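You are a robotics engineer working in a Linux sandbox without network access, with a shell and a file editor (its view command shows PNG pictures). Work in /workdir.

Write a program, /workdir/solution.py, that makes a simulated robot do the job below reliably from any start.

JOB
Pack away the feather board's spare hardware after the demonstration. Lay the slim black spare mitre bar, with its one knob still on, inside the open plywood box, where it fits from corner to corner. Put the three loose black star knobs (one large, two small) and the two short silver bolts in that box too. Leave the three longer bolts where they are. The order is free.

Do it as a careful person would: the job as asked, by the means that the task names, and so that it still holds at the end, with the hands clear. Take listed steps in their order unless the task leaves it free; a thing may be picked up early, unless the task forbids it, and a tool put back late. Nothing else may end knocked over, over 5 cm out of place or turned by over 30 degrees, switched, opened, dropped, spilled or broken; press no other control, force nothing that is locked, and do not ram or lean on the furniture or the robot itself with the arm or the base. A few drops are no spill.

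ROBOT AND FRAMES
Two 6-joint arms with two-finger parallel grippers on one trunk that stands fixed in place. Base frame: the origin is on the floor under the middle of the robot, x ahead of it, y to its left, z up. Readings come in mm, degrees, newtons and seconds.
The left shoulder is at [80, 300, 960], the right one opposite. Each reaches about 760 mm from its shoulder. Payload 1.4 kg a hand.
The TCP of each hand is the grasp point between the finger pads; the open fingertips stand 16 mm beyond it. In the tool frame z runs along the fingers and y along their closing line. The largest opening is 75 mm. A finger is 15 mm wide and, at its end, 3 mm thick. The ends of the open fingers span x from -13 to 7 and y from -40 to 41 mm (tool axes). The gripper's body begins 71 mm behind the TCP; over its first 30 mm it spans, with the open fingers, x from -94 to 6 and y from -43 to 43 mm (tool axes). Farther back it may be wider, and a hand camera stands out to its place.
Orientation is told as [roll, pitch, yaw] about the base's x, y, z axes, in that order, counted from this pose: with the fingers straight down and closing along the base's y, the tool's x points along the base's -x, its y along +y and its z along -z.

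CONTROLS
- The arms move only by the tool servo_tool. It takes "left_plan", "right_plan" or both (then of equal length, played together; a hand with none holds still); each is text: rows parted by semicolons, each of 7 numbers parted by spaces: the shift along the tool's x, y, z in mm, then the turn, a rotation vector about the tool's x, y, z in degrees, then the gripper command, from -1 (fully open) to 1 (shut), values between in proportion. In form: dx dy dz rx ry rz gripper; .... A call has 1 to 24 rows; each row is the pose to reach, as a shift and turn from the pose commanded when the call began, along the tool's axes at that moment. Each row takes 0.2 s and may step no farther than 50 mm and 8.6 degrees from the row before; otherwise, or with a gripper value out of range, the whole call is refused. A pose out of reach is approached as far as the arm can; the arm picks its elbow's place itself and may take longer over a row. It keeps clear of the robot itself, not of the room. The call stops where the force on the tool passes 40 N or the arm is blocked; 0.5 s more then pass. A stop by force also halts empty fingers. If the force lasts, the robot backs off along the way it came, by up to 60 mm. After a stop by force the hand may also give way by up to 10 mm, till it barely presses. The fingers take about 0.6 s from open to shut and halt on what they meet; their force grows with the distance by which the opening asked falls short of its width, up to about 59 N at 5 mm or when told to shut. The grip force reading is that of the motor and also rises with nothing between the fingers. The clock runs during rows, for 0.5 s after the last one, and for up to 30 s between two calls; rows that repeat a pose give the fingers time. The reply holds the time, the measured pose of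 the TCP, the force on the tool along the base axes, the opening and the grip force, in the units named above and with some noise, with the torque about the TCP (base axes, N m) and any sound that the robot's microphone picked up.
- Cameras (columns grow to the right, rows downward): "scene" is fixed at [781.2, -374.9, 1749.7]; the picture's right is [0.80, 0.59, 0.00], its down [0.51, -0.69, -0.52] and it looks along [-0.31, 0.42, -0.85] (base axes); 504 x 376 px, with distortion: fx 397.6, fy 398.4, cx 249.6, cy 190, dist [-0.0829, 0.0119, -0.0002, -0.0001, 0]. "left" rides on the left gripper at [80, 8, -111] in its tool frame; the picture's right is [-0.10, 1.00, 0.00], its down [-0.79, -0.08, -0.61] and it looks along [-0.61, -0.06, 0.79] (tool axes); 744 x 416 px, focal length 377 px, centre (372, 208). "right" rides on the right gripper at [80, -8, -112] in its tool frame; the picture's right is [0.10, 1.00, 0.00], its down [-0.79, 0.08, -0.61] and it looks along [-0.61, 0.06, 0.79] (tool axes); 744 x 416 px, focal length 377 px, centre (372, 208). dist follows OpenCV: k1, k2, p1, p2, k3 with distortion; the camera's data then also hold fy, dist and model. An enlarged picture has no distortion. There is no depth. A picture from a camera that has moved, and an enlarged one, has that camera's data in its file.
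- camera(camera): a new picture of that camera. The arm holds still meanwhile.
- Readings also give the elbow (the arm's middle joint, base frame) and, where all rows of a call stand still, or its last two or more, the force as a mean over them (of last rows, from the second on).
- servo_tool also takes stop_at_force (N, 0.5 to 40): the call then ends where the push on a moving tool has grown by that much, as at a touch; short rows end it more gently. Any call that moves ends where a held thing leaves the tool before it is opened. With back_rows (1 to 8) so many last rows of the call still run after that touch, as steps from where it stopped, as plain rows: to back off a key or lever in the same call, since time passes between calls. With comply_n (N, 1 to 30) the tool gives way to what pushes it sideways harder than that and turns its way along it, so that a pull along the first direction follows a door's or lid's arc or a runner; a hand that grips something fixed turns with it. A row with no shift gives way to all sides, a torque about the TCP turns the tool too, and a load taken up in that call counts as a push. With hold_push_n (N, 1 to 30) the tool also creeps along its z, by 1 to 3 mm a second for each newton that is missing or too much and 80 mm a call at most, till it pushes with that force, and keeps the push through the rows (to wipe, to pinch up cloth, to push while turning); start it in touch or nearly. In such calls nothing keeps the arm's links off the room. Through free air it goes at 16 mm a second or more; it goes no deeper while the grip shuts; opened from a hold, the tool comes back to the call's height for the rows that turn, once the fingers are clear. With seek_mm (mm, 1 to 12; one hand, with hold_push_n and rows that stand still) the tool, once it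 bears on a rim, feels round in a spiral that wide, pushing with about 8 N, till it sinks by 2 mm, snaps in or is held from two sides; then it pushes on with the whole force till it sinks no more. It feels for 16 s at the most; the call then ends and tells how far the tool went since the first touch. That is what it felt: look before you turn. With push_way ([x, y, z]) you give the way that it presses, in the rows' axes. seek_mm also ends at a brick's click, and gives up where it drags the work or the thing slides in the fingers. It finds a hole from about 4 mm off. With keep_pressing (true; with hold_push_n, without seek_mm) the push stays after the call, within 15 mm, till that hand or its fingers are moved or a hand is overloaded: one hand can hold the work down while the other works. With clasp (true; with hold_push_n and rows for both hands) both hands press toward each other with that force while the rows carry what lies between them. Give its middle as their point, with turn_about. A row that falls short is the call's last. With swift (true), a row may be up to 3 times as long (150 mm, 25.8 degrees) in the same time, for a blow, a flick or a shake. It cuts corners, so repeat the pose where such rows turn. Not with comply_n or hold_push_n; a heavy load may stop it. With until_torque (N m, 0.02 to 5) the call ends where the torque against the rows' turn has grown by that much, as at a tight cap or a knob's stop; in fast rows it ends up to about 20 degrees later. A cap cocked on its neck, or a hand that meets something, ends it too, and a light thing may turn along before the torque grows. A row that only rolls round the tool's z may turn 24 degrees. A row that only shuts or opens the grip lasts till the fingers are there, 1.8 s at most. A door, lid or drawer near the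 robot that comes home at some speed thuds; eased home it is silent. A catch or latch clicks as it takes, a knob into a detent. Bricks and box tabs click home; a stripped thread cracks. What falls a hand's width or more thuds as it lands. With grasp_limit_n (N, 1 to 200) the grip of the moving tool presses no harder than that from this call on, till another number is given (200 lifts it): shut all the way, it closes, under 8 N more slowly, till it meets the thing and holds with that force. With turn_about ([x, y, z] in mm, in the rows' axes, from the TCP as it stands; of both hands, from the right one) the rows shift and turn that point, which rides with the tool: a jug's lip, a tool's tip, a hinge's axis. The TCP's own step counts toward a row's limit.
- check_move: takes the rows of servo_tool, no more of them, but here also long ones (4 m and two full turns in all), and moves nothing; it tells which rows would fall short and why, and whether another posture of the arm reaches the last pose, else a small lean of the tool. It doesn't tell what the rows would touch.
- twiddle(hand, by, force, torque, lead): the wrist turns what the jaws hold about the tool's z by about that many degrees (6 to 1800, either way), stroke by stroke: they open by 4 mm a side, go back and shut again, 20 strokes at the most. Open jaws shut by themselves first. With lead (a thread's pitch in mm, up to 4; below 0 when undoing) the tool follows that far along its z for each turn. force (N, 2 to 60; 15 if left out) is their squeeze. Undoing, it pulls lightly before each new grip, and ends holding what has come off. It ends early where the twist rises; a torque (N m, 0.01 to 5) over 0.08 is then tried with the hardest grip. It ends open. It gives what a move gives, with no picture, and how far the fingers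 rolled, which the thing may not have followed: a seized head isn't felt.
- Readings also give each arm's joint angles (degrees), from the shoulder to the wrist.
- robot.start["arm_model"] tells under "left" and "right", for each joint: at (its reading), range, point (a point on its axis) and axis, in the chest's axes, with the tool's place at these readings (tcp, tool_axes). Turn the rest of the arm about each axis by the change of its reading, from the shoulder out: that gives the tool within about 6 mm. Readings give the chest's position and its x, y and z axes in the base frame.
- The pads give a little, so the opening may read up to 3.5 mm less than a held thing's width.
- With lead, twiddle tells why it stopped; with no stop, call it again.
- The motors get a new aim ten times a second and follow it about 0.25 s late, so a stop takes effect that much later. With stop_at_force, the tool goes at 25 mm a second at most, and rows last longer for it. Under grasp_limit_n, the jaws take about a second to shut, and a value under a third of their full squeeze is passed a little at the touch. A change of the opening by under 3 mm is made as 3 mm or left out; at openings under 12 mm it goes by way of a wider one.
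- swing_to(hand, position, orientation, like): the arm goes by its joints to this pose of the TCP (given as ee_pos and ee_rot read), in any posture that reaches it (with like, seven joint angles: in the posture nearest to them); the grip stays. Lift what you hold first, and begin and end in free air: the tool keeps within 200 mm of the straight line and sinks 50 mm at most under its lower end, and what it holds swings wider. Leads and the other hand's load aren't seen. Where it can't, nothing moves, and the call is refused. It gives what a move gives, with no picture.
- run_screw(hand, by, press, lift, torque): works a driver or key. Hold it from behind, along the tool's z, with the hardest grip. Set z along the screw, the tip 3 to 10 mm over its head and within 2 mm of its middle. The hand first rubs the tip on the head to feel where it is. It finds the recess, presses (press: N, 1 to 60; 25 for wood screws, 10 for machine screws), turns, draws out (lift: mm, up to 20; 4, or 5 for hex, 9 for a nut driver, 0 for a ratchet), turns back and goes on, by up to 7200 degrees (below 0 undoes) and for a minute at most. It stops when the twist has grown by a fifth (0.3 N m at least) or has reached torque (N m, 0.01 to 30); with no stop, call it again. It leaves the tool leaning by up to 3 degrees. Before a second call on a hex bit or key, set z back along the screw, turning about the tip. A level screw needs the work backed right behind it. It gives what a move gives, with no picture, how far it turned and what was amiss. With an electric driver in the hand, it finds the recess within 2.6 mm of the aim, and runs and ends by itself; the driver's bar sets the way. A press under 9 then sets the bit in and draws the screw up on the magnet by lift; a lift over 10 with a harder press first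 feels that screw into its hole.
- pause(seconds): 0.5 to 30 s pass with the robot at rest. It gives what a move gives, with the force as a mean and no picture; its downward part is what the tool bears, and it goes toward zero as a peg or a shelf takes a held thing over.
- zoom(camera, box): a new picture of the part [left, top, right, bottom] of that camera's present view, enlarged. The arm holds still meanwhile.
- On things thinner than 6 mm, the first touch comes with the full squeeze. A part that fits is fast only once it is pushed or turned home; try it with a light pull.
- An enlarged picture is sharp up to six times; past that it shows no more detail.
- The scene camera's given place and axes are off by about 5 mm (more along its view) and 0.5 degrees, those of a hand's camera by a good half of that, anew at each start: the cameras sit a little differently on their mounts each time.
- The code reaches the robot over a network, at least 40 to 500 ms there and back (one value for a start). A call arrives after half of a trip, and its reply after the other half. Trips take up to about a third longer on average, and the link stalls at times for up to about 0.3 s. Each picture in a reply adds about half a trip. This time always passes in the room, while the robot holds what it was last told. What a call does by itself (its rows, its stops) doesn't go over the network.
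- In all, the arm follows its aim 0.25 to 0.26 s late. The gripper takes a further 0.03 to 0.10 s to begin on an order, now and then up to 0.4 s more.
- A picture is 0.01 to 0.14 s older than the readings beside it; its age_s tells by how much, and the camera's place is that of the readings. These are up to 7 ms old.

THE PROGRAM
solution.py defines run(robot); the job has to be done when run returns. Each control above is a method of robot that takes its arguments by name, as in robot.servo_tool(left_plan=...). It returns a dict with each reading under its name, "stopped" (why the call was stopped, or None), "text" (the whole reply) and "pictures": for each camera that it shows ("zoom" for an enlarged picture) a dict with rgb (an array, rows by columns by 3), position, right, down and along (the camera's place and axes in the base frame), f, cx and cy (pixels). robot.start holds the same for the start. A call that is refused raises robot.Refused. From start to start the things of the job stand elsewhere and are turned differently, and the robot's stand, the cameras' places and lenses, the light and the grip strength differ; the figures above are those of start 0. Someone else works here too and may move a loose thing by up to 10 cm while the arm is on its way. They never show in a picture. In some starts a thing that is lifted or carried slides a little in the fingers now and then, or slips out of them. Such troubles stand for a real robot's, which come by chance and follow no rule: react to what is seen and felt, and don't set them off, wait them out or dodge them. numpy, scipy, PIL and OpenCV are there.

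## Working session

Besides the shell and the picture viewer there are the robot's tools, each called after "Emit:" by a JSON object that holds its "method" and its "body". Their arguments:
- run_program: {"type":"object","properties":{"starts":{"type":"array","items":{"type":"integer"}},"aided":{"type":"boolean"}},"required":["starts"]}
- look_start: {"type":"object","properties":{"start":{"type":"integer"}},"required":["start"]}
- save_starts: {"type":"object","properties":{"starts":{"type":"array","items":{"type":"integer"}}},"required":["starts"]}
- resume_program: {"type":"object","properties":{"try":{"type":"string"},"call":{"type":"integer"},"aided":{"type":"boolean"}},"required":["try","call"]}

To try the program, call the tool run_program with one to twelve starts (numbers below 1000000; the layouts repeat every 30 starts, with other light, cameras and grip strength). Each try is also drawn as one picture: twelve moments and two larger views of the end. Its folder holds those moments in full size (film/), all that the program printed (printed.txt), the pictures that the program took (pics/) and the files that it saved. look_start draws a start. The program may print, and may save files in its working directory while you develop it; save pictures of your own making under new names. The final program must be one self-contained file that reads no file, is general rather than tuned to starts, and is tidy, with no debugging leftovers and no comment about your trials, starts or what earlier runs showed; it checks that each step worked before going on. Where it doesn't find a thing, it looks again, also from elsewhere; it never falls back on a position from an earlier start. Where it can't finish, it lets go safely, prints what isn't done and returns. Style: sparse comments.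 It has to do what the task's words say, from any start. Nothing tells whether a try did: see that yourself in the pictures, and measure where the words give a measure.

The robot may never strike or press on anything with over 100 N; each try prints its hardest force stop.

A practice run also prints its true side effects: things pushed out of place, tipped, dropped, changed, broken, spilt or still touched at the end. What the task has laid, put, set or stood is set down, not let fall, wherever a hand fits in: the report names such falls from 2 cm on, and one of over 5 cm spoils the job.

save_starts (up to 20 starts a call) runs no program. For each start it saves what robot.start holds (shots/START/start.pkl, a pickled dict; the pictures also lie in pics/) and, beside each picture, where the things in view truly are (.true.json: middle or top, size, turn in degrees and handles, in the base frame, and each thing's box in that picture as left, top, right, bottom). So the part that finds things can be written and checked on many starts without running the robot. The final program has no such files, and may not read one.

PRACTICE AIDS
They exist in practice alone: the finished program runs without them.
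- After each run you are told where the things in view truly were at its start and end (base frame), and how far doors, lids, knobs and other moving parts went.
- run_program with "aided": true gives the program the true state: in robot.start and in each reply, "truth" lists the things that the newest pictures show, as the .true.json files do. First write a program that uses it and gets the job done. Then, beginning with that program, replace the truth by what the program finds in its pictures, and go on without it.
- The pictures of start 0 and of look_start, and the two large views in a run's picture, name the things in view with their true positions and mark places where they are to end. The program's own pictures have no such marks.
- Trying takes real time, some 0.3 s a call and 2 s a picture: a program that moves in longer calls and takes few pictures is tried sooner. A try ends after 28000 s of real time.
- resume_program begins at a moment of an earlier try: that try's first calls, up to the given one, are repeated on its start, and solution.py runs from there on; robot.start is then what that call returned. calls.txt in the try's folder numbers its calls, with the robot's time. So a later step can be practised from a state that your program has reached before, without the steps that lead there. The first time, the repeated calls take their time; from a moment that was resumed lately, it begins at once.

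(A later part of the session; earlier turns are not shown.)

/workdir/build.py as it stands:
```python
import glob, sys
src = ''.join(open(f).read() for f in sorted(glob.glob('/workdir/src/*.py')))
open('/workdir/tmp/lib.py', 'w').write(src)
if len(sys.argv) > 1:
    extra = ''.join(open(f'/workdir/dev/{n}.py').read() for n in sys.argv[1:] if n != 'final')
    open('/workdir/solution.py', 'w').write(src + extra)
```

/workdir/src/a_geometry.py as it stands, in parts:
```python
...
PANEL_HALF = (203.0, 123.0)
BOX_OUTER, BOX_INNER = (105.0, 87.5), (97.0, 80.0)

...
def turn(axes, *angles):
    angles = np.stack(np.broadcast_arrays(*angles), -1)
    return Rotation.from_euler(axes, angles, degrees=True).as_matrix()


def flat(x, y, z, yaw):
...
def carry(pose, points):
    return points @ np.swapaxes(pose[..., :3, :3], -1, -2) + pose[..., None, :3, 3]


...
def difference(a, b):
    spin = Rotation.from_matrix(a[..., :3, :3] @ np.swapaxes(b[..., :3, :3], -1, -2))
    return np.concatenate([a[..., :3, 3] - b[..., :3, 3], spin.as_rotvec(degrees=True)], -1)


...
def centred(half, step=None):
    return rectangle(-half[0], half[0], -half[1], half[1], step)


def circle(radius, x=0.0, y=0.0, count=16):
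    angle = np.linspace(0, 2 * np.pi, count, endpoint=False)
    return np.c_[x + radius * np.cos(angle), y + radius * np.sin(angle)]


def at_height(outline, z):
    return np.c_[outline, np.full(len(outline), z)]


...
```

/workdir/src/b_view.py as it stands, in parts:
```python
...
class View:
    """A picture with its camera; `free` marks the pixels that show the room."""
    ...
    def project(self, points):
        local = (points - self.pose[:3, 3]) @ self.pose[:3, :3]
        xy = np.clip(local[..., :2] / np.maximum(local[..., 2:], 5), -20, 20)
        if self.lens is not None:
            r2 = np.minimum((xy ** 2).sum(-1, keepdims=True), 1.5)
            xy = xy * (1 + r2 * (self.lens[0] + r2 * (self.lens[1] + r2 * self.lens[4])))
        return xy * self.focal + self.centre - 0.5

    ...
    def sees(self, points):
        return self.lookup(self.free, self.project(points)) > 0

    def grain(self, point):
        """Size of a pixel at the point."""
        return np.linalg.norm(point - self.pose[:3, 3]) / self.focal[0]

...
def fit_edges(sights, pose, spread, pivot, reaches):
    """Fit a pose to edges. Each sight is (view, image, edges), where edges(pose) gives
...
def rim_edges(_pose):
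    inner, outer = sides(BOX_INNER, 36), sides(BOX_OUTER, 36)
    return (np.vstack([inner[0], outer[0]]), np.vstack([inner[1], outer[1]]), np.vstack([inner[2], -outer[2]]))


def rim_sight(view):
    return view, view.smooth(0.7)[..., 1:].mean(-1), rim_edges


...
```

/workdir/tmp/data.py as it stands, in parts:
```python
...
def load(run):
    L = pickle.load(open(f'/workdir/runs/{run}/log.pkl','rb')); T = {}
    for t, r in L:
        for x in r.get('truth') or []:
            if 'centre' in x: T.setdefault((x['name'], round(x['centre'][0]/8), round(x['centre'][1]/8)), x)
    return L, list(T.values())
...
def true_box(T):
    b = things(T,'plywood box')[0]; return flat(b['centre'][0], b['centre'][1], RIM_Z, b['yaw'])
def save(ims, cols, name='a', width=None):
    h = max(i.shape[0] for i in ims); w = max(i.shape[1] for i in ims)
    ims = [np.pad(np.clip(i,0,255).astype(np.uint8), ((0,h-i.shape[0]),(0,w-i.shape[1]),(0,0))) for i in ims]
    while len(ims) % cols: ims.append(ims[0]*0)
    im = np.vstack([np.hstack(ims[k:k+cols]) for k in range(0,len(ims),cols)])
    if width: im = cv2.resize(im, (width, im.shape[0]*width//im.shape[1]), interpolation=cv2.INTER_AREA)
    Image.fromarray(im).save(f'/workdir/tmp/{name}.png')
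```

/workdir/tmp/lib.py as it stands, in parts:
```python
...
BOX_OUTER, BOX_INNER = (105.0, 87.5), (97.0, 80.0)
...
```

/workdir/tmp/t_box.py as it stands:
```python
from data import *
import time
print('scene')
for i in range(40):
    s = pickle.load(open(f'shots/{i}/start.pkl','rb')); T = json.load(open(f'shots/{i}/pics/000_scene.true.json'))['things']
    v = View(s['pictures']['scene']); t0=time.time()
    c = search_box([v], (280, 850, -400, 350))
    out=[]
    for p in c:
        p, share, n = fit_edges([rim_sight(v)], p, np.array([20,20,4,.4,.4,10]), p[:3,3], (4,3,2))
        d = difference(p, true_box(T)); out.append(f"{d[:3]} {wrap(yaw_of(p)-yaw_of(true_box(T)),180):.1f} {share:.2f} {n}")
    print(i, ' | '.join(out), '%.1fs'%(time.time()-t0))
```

```bash
cd /workdir; python3 - <<'E'
import re
p='src/a_geometry.py'; s=open(p).read()
s=s.replace("""    angles = np.stack(np.broadcast_arrays(*angles), -1)
    return Rotation.from_euler(axes, angles, degrees=True).as_matrix()
""","""    angles = np.stack(np.broadcast_arrays(*angles), -1)
    spin = Rotation.from_euler(axes, angles.reshape(-1, len(axes)), degrees=True)
    return spin.as_matrix().reshape(angles.shape[:-1] + (3, 3))
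""")
open(p,'w').write(s)
E
python3 build.py; cd /workdir; python3 tmp/t_box.py 2>&1 | tail -45
```

```text
scene
0 [ 3.  -1.8  7.2] -0.4 1.00 288 | [  2.8 -37.4   7.8] -0.6 0.59 169 0.7s
1 [12.7 -1.8 -1.6] -0.2 1.00 288 | [ 10.6 -40.4  -5.5] -0.2 0.58 167 0.7s
2 [12.6 -4.9 17.8] 1.0 0.99 285 | [-21.6  -3.6  15.8] 1.6 0.62 178 0.7s
3 [ 9.9 -3.3 11.7] -0.1 0.88 253 | [  6.2 -41.3   3.9] 0.4 0.48 139 0.7s
4 [7.5 2.8 7.4] 0.3 0.92 265 | [-49.3   5.4   5.3] 0.8 0.56 160 0.7s
5 [-2.1  5.8 10.7] -0.0 0.96 277 | [-80.    2.1   4.1] -0.0 0.48 137 0.7s
6 [ 4.3 10.  10.9] -0.6 1.00 288 | [55.7  4.7  8. ] -0.8 0.49 140 0.7s
7 [-4.4 17.2  3.5] -0.5 0.99 285 | [-11.9  66.3   5.6] 0.1 0.56 161 0.7s
8 [15.3 -6.  10.3] -0.2 0.95 274 | [11.7 40.9  6.3] -0.3 0.47 136 0.7s
9 [ 6.2 -5.5 11.4] 0.1 1.00 287 | [47.  -2.3 10.5] 0.2 0.52 151 0.7s
10 [-1.5  6.1 13.5] 0.2 0.98 281 | [-42.8   5.5   5.4] 1.2 0.56 160 0.7s
11 [-3.4  5.1  7.5] -0.1 1.00 288 | [-73.2   1.7   1. ] -0.0 0.50 145 0.7s
12 [ 5.3 -2.6  9. ] -0.3 0.85 244 | [  0.8 -31.    6.2] -0.2 0.60 173 0.7s
13 [ 5.4  3.8 19.7] 0.2 1.00 288 | [-53.4  -7.1   6.6] -0.2 0.54 155 0.7s
14 [3.2 0.8 8.7] -0.1 1.00 288 | [51.1 -2.9 10.1] -0.7 0.54 155 0.7s
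15 [ 2.  -0.7 13.7] 0.9 0.95 274 | [-42.2   0.8   0.1] -80.0 0.31 88 0.7s
16 [-1.5 -9.1 15.6] -0.0 0.91 262 | [-68.3 -10.8   9.2] -0.7 0.49 141 0.7s
17 [ 5.6 -0.7  1.4] 0.3 0.97 280 | [  4.8 -33.7  -0.1] -0.0 0.53 152 0.7s
18 [14.7  2.9  3.9] -0.2 0.98 281 | [66.2 -7.   4.4] -0.2 0.49 142 0.7s
19 [ 1.3 -4.3 10.2] 0.1 1.00 287 | [37.2 -4.3  8.6] 0.1 0.57 164 0.7s
20 [ 4.  10.4  5.5] 0.4 1.00 287 | [  1.9 -25.8   3. ] 0.7 0.48 137 0.7s
21 [-2.4 -1.2 11.5] 0.1 1.00 288 | [31.3 -1.2 10.7] 0.2 0.59 171 0.7s
22 [3.4 4.3 5.3] 0.5 0.78 224 | [-45.4  16.1   1.6] 1.3 0.37 107 0.7s
23 [11.7  0.1 14.2] -0.0 1.00 288 | [  6.4 -46.4   7.2] -0.2 0.46 133 0.7s
24 [ 5.6 -6.9 11. ] 0.2 1.00 288 | [ -2.6 -47.5   3.3] 0.3 0.53 153 0.7s
25 [ 7.1 -1.6  8.6] 0.6 1.00 287 | [ 11.4 -51.3   5.5] 0.8 0.46 133 0.7s
26 [-0.1  3.9 13.2] 0.1 0.98 282 | [  0.2 -31.2  14. ] -0.1 0.60 172 0.7s
27 [ 1.4 -8.   8. ] -0.2 0.91 263 | [-45.9  -6.6   2.4] -0.4 0.56 161 0.7s
28 [5.9 9.  1.7] -0.6 1.00 287 | [51.9 16.   1.2] -1.0 0.49 140 0.7s
29 [2.5 4.8 8.8] -0.2 0.96 276 | [-55.8   5.9   7. ] -0.2 0.48 137 0.7s
30 [ 10.5 -10.6   9.1] -0.1 0.99 286 | [  7.5 -42.4   4.6] -0.1 0.57 165 0.7s
31 [7.6 4.  7.4] -0.7 0.96 277 | [  7.7 -34.7   3.1] -0.5 0.49 142 0.7s
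32 [ 1.9  7.2 10.5] 0.6 0.97 278 | [ -2.1 -28.5   5.4] 0.8 0.52 150 0.7s
33 [ 8.1 -1.  11.8] -0.1 0.99 284 | [  1.4 -45.8   3.1] 0.3 0.49 141 0.7s
34 [-1.9 -6.7 12. ] 0.5 1.00 288 | [ 59.5 -10.3  10.6] 0.9 0.55 157 0.7s
35 [ 0.4  0.6 13.5] -0.4 1.00 288 | [ -6.1 -42.1   7.5] -0.1 0.50 145 0.7s
36 [ 0.9 -7.2 13.2] -0.2 0.98 281 | [ -2.9 -47.9  12. ] -0.4 0.55 159 0.7s
37 [4.6 9.  8.9] -0.0 1.00 287 | [-2.  52.8 10.1] 0.5 0.55 159 0.7s
38 [11.  -3.5 10.7] -0.2 1.00 288 | [  6.6 -32.2   5.8] -0.6 0.53 153 0.7s
39 [ 3.  -4.  10.1] 0.1 0.98 282 | [37.9 -1.7  9.3] 0.0 0.57 164 0.7s
```

View /workdir/start0/pics/000_scene.png

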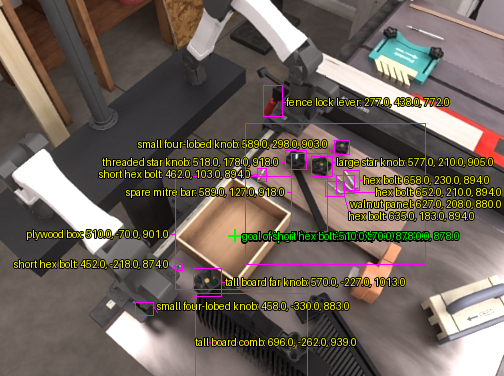

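```bash
cd /workdir; python3 - <<'E'
import json
for i in (0,1,29):
    T=json.load(open(f'shots/{i}/pics/000_scene.true.json'))
    for t in T['things']:
        if i==0 or 'box' in t['name'] or 'mitre' in t['name'] or 'knob' in t['name']: print({k:v for k,v in t.items() if k!='box'})
    print()
E
cat shots/0/pics/000_scene.json; cat shots/0/pics/000_left.json
```

```text
{'name': 'spare mitre bar', 'centre': [589.0, 127.0, 918.0], 'size': [215.0, 19.0, 56.0], 'yaw': 144.0, 'tilt': 0, 'foot_top_z': [890.0, 946.0]}
{'name': 'plywood box', 'top': [510.0, -70.0, 875.0], 'size': [194.0, 160.0], 'yaw': 90.0}
{'name': 'large star knob', 'centre': [577.0, 210.0, 905.0], 'size': [52.0, 53.0, 30.0], 'yaw': 110.0, 'tilt': 0, 'foot_top_z': [890.0, 920.0], 'handles': [[578.0, 208.0, 911.0]]}
{'name': 'plywood box', 'centre': [510.0, -70.0, 901.0], 'size': [210.0, 175.0, 63.0], 'yaw': 90.0, 'tilt': 0, 'foot_top_z': [870.0, 933.0]}
{'name': 'small four-lobed knob', 'centre': [458.0, -330.0, 883.0], 'size': [44.0, 44.0, 27.0], 'yaw': 56.0, 'tilt': 0, 'foot_top_z': [870.0, 897.0], 'handles': [[458.0, -330.0, 889.0]]}
{'name': 'small four-lobed knob', 'centre': [589.0, 298.0, 903.0], 'size': [44.0, 44.0, 27.0], 'yaw': 71.0, 'tilt': 0, 'foot_top_z': [890.0, 917.0], 'handles': [[589.0, 298.0, 909.0]]}
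{'name': 'short hex bolt', 'centre': [462.0, 103.0, 894.0], 'size': [13.0, 11.0, 34.0], 'yaw': 179.0, 'tilt': 95, 'foot_top_z': [884.0, 904.0]}
{'name': 'short hex bolt', 'centre': [452.0, -218.0, 874.0], 'size': [13.0, 11.0, 34.0], 'yaw': -180.0, 'tilt': 95, 'foot_top_z': [865.0, 884.0]}
{'name': 'threaded star knob', 'centre': [518.0, 178.0, 918.0], 'size': [53.0, 50.0, 26.0], 'yaw': 144.0, 'tilt': 0, 'foot_top_z': [905.0, 931.0], 'handles': [[518.0, 178.0, 923.0]]}
{'name': 'fence lock lever', 'centre': [277.0, 438.0, 772.0], 'handles': [[266.0, 438.0, 739.0]], 'moves': 'turns', 'axis': [0.0, 1.0, 0.0], 'pivot': [298.0, 438.0, 835.0], 'now': -0.0, 'shut_open': [0.0, 70.0]}
{'name': 'tall board far knob', 'centre': [570.0, -227.0, 1013.0], 'handles': [[570.0, -227.0, 1014.0]], 'moves': 'turns', 'axis': [0.0, 0.0, -1.0], 'pivot': [570.0, -227.0, 998.0], 'now': 0.0, 'shut_open': [0.0, 270.0]}
{'name': 'walnut panel', 'centre': [627.0, 208.0, 880.0], 'size': [246.0, 406.0, 20.0], 'yaw': 88.0, 'tilt': 0, 'foot_top_z': [870.0, 890.0]}
{'name': 'hex bolt', 'centre': [635.0, 183.0, 894.0], 'size': [13.0, 11.0, 55.0], 'yaw': -94.0, 'tilt': 93, 'foot_top_z': [885.0, 904.0]}
{'name': 'hex bolt', 'centre': [658.0, 230.0, 894.0], 'size': [13.0, 11.0, 60.0], 'yaw': -116.0, 'tilt': 93, 'foot_top_z': [885.0, 904.0]}
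{'name': 'hex bolt', 'centre': [652.0, 210.0, 894.0], 'size': [13.0, 11.0, 60.0], 'yaw': -102.0, 'tilt': 93, 'foot_top_z': [885.0, 904.0]}
{'name': 'tall board comb', 'centre': [696.0, -262.0, 939.0], 'moves': 'slides', 'axis': [0.83, 0.56, 0.0], 'now': 0.0, 'shut_open': [0.0, 9.0]}

{'name': 'spare mitre bar', 'centre': [589.0, 177.0, 918.0], 'size': [215.0, 19.0, 56.0], 'yaw': 144.0, 'tilt': 0, 'foot_top_z': [890.0, 946.0]}
{'name': 'plywood box', 'top': [506.0, -27.0, 875.0], 'size': [194.0, 160.0], 'yaw': 94.0}
{'name': 'large star knob', 'centre': [577.0, 260.0, 905.0], 'size': [52.0, 53.0, 30.0], 'yaw': 110.0, 'tilt': 0, 'foot_top_z': [890.0, 920.0], 'handles': [[578.0, 258.0, 911.0]]}
{'name': 'plywood box', 'centre': [506.0, -27.0, 901.0], 'size': [210.0, 175.0, 63.0], 'yaw': 94.0, 'tilt': 0, 'foot_top_z': [870.0, 933.0]}
{'name': 'small four-lobed knob', 'centre': [462.0, -278.0, 883.0], 'size': [44.0, 44.0, 27.0], 'yaw': 138.0, 'tilt': 0, 'foot_top_z': [870.0, 897.0], 'handles': [[462.0, -278.0, 889.0]]}
{'name': 'small four-lobed knob', 'centre': [448.0, 324.0, 903.0], 'size': [44.0, 44.0, 27.0], 'yaw': 105.0, 'tilt': 0, 'foot_top_z': [890.0, 917.0], 'handles': [[448.0, 324.0, 909.0]]}
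{'name': 'threaded star knob', 'centre': [518.0, 228.0, 918.0], 'size': [53.0, 50.0, 26.0], 'yaw': 144.0, 'tilt': 0, 'foot_top_z': [905.0, 931.0], 'handles': [[518.0, 228.0, 923.0]]}
{'name': 'tall board far knob', 'centre': [570.0, -177.0, 1013.0], 'handles': [[570.0, -177.0, 1014.0]], 'moves': 'turns', 'axis': [0.0, 0.0, -1.0], 'pivot': [570.0, -177.0, 998.0], 'now': 0.0, 'shut_open': [0.0, 270.0]}
{'name': 'tall board side knob', 'centre': [675.0, -154.0, 930.0], 'handles': [[675.0, -152.0, 930.0]], 'moves': 'turns', 'axis': [0.0, -1.0, 0.0], 'pivot': [675.0, -167.0, 930.0], 'now': 0.0, 'shut_open': [0.0, 270.0]}

{'name': 'spare mitre bar', 'centre': [639.0, 227.0, 918.0], 'size': [215.0, 19.0, 56.0], 'yaw': 144.0, 'tilt': 0, 'foot_top_z': [890.0, 946.0]}
{'name': 'plywood box', 'top': [635.0, 35.0, 875.0], 'size': [194.0, 160.0], 'yaw': -91.0}
{'name': 'large star knob', 'centre': [627.0, 310.0, 905.0], 'size': [52.0, 53.0, 30.0], 'yaw': 110.0, 'tilt': 0, 'foot_top_z': [890.0, 920.0], 'handles': [[628.0, 308.0, 911.0]]}
{'name': 'plywood box', 'centre': [635.0, 35.0, 901.0], 'size': [210.0, 175.0, 63.0], 'yaw': -91.0, 'tilt': 0, 'foot_top_z': [870.0, 933.0]}
{'name': 'small four-lobed knob', 'centre': [651.0, -208.0, 883.0], 'size': [44.0, 44.0, 27.0], 'yaw': -2.0, 'tilt': 0, 'foot_top_z': [870.0, 897.0], 'handles': [[651.0, -208.0, 889.0]]}
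{'name': 'small four-lobed knob', 'centre': [591.0, 402.0, 903.0], 'size': [44.0, 44.0, 27.0], 'yaw': 85.0, 'tilt': 0, 'foot_top_z': [890.0, 917.0], 'handles': [[591.0, 402.0, 909.0]]}
{'name': 'threaded star knob', 'centre': [568.0, 278.0, 918.0], 'size': [53.0, 50.0, 26.0], 'yaw': 144.0, 'tilt': 0, 'foot_top_z': [905.0, 931.0], 'handles': [[568.0, 278.0, 923.0]]}
{'name': 'tall board far knob', 'centre': [620.0, -127.0, 1013.0], 'handles': [[620.0, -127.0, 1014.0]], 'moves': 'turns', 'axis': [0.0, 0.0, -1.0], 'pivot': [620.0, -127.0, 998.0], 'now': 0.0, 'shut_open': [0.0, 270.0]}

{"position": [781.2, -374.9, 1749.7], "right": [0.8037, 0.595, 0.0], "down": [0.5072, -0.6851, -0.5229], "along": [-0.3111, 0.4203, -0.8524], "f": 397.6, "cx": 249.6, "cy": 190.0, "fy": 398.4, "dist": [-0.0829, 0.0119, -0.0002, -0.0001, 0], "model": "radial", "age_s": 0.079}{"position": [317.6, 308.3, 998.4], "right": [0.1078, 0.9941, 0.0084], "down": [0.7831, -0.0901, 0.6154], "along": [0.6125, -0.0597, -0.7882], "f": 377.3, "cx": 372.0, "cy": 208.0, "age_s": 0.031}
```

```bash
cd /workdir; cat > tmp/t2.py <<'E'
from data import *
ims=[]
for run in ['008_start1','008_start5','008_start10','008_start13','008_start15','008_start29']:
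    L,T=load(run); tb=true_box(T)
    print(run,[t for t,_ in L if 'scene' in t][:12].count('scene:tile'))
    for t,r in L:
        if t in('scene:all','scene:tile','start'):
            pic=r['pictures'].get('zoom') or r['pictures']['scene']
            v=View(pic)
            if v.sees(carry(tb,at_height(centred(BOX_OUTER),0))).sum()<3: continue
            g=v.grain(tb[:3,3])
            p,share,n=fit_edges([rim_sight(v)],tb,np.array([20,20,20,.4,.4,10]),tb[:3,3],tuple(np.array([16,8,5,3])/max(g,1.0)**.7))
            print('  ',t,round(g,2),difference(p,tb)[:3],round(share,2),n)
            if t=='scene:tile' and len(ims)<4:
                im=cv2.resize(v.rgb,None,fx=2,fy=2,interpolation=cv2.INTER_CUBIC)
                for q in v.project(carry(p,rim_edges(p)[0])): cv2.circle(im,tuple(np.rint((q+.5)*2-.5).astype(int)),1,(255,0,0),-1)
                ims.append(im)
save(ims,2,width=1600)
E
python3 tmp/t2.py
```

```text
008_start1 4
   start 2.58 [11.8 -1.7 -2.3] 1.0 288
   scene:all 2.58 [11.9 -1.7 -2.2] 1.0 288
008_start5 6
   start 2.45 [-3.9  8.3 14.9] 0.96 277
   scene:all 2.45 [-3.9  8.3 15. ] 0.96 277
   scene:tile 0.83 [-2.7  8.8 14.5] 0.51 114
008_start10 5
   start 2.61 [-0.9  9.3 18. ] 0.98 283
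   scene:all 2.61 [-0.9  9.4 18.1] 0.98 283
   scene:tile 0.88 [-2.   7.6 16.6] 0.62 179
008_start13 3
   start 2.87 [ 5.4 11.5 31. ] 1.0 288
   scene:all 2.87 [ 5.4 11.6 31.2] 1.0 288
   scene:tile 0.97 [ 6.1 11.8 31.8] 0.71 159
008_start15 4
   start 2.39 [ 2.2 -3.  16.9] 0.95 273
   scene:all 2.39 [ 2.2 -3.1 17. ] 0.94 272
008_start29 8
   start 1.95 [ 3.9  4.7 11.6] 0.96 276
   scene:all 1.95 [ 4.   4.8 11.8] 0.96 276
   scene:tile 0.66 [ 2.6  3.7 11.3] 0.5 144
```

View /workdir/tmp/a.png

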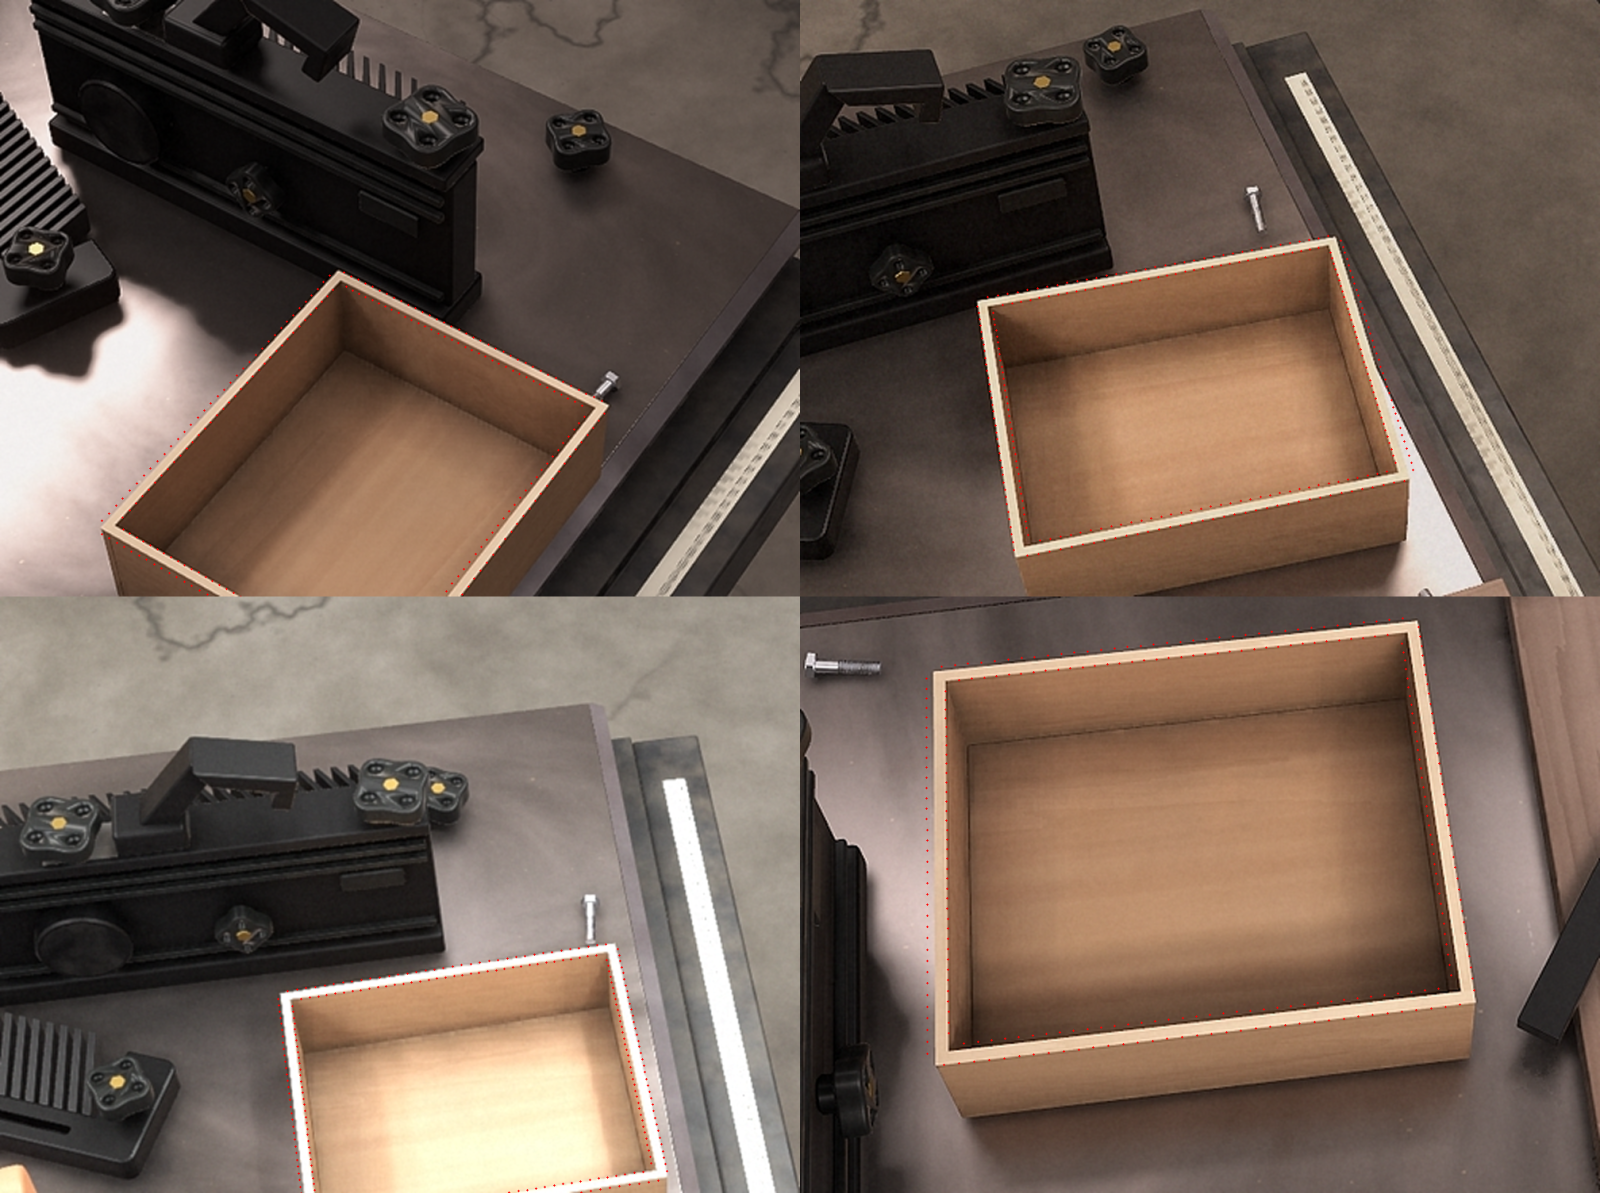

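```bash
cd /workdir; sed -i 's/BOX_OUTER, BOX_INNER = (105.0, 87.5), (97.0, 80.0)/BOX_OUTER, BOX_INNER = (105.0, 87.5), (100.0, 82.5)/' src/a_geometry.py; python3 build.py; python3 tmp/t2.py; python3 tmp/t_box.py | awk '{print}' | cut -d'|' -f1 | head -42 | column -c 200
```

```text
008_start1 4
   start 2.58 [ -1.   -1.  -13.1] 1.0 288
   scene:all 2.58 [ -0.9  -1.  -13. ] 1.0 288
008_start5 6
   start 2.45 [1.8 0.7 2.3] 0.96 276
   scene:all 2.45 [1.8 0.7 2.3] 0.96 276
   scene:tile 0.83 [1.9 0.7 2.9] 1.0 225
008_start10 5
   start 2.61 [-2.6  0.7  6.2] 0.97 280
   scene:all 2.61 [-2.5  0.9  6.5] 0.97 280
   scene:tile 0.88 [-2.5 -0.3  5.4] 0.95 275
008_start13 3
   start 2.87 [ 5.4  1.5 16.6] 1.0 288
   scene:all 2.87 [ 5.4  1.6 16.7] 1.0 288
   scene:tile 0.97 [ 5.5  0.4 15.7] 1.0 224
008_start15 4
   start 2.39 [1.7 5.  6.3] 0.95 274
   scene:all 2.39 [1.7 5.  6.3] 0.95 274
008_start29 8
   start 1.95 [-1.9  4.8 -0.3] 0.96 276
   scene:all 1.95 [-1.9  4.8 -0.3] 0.96 276
   scene:tile 0.66 [-2.3  4.8 -0.8] 0.95 274bash: column: command not found
```

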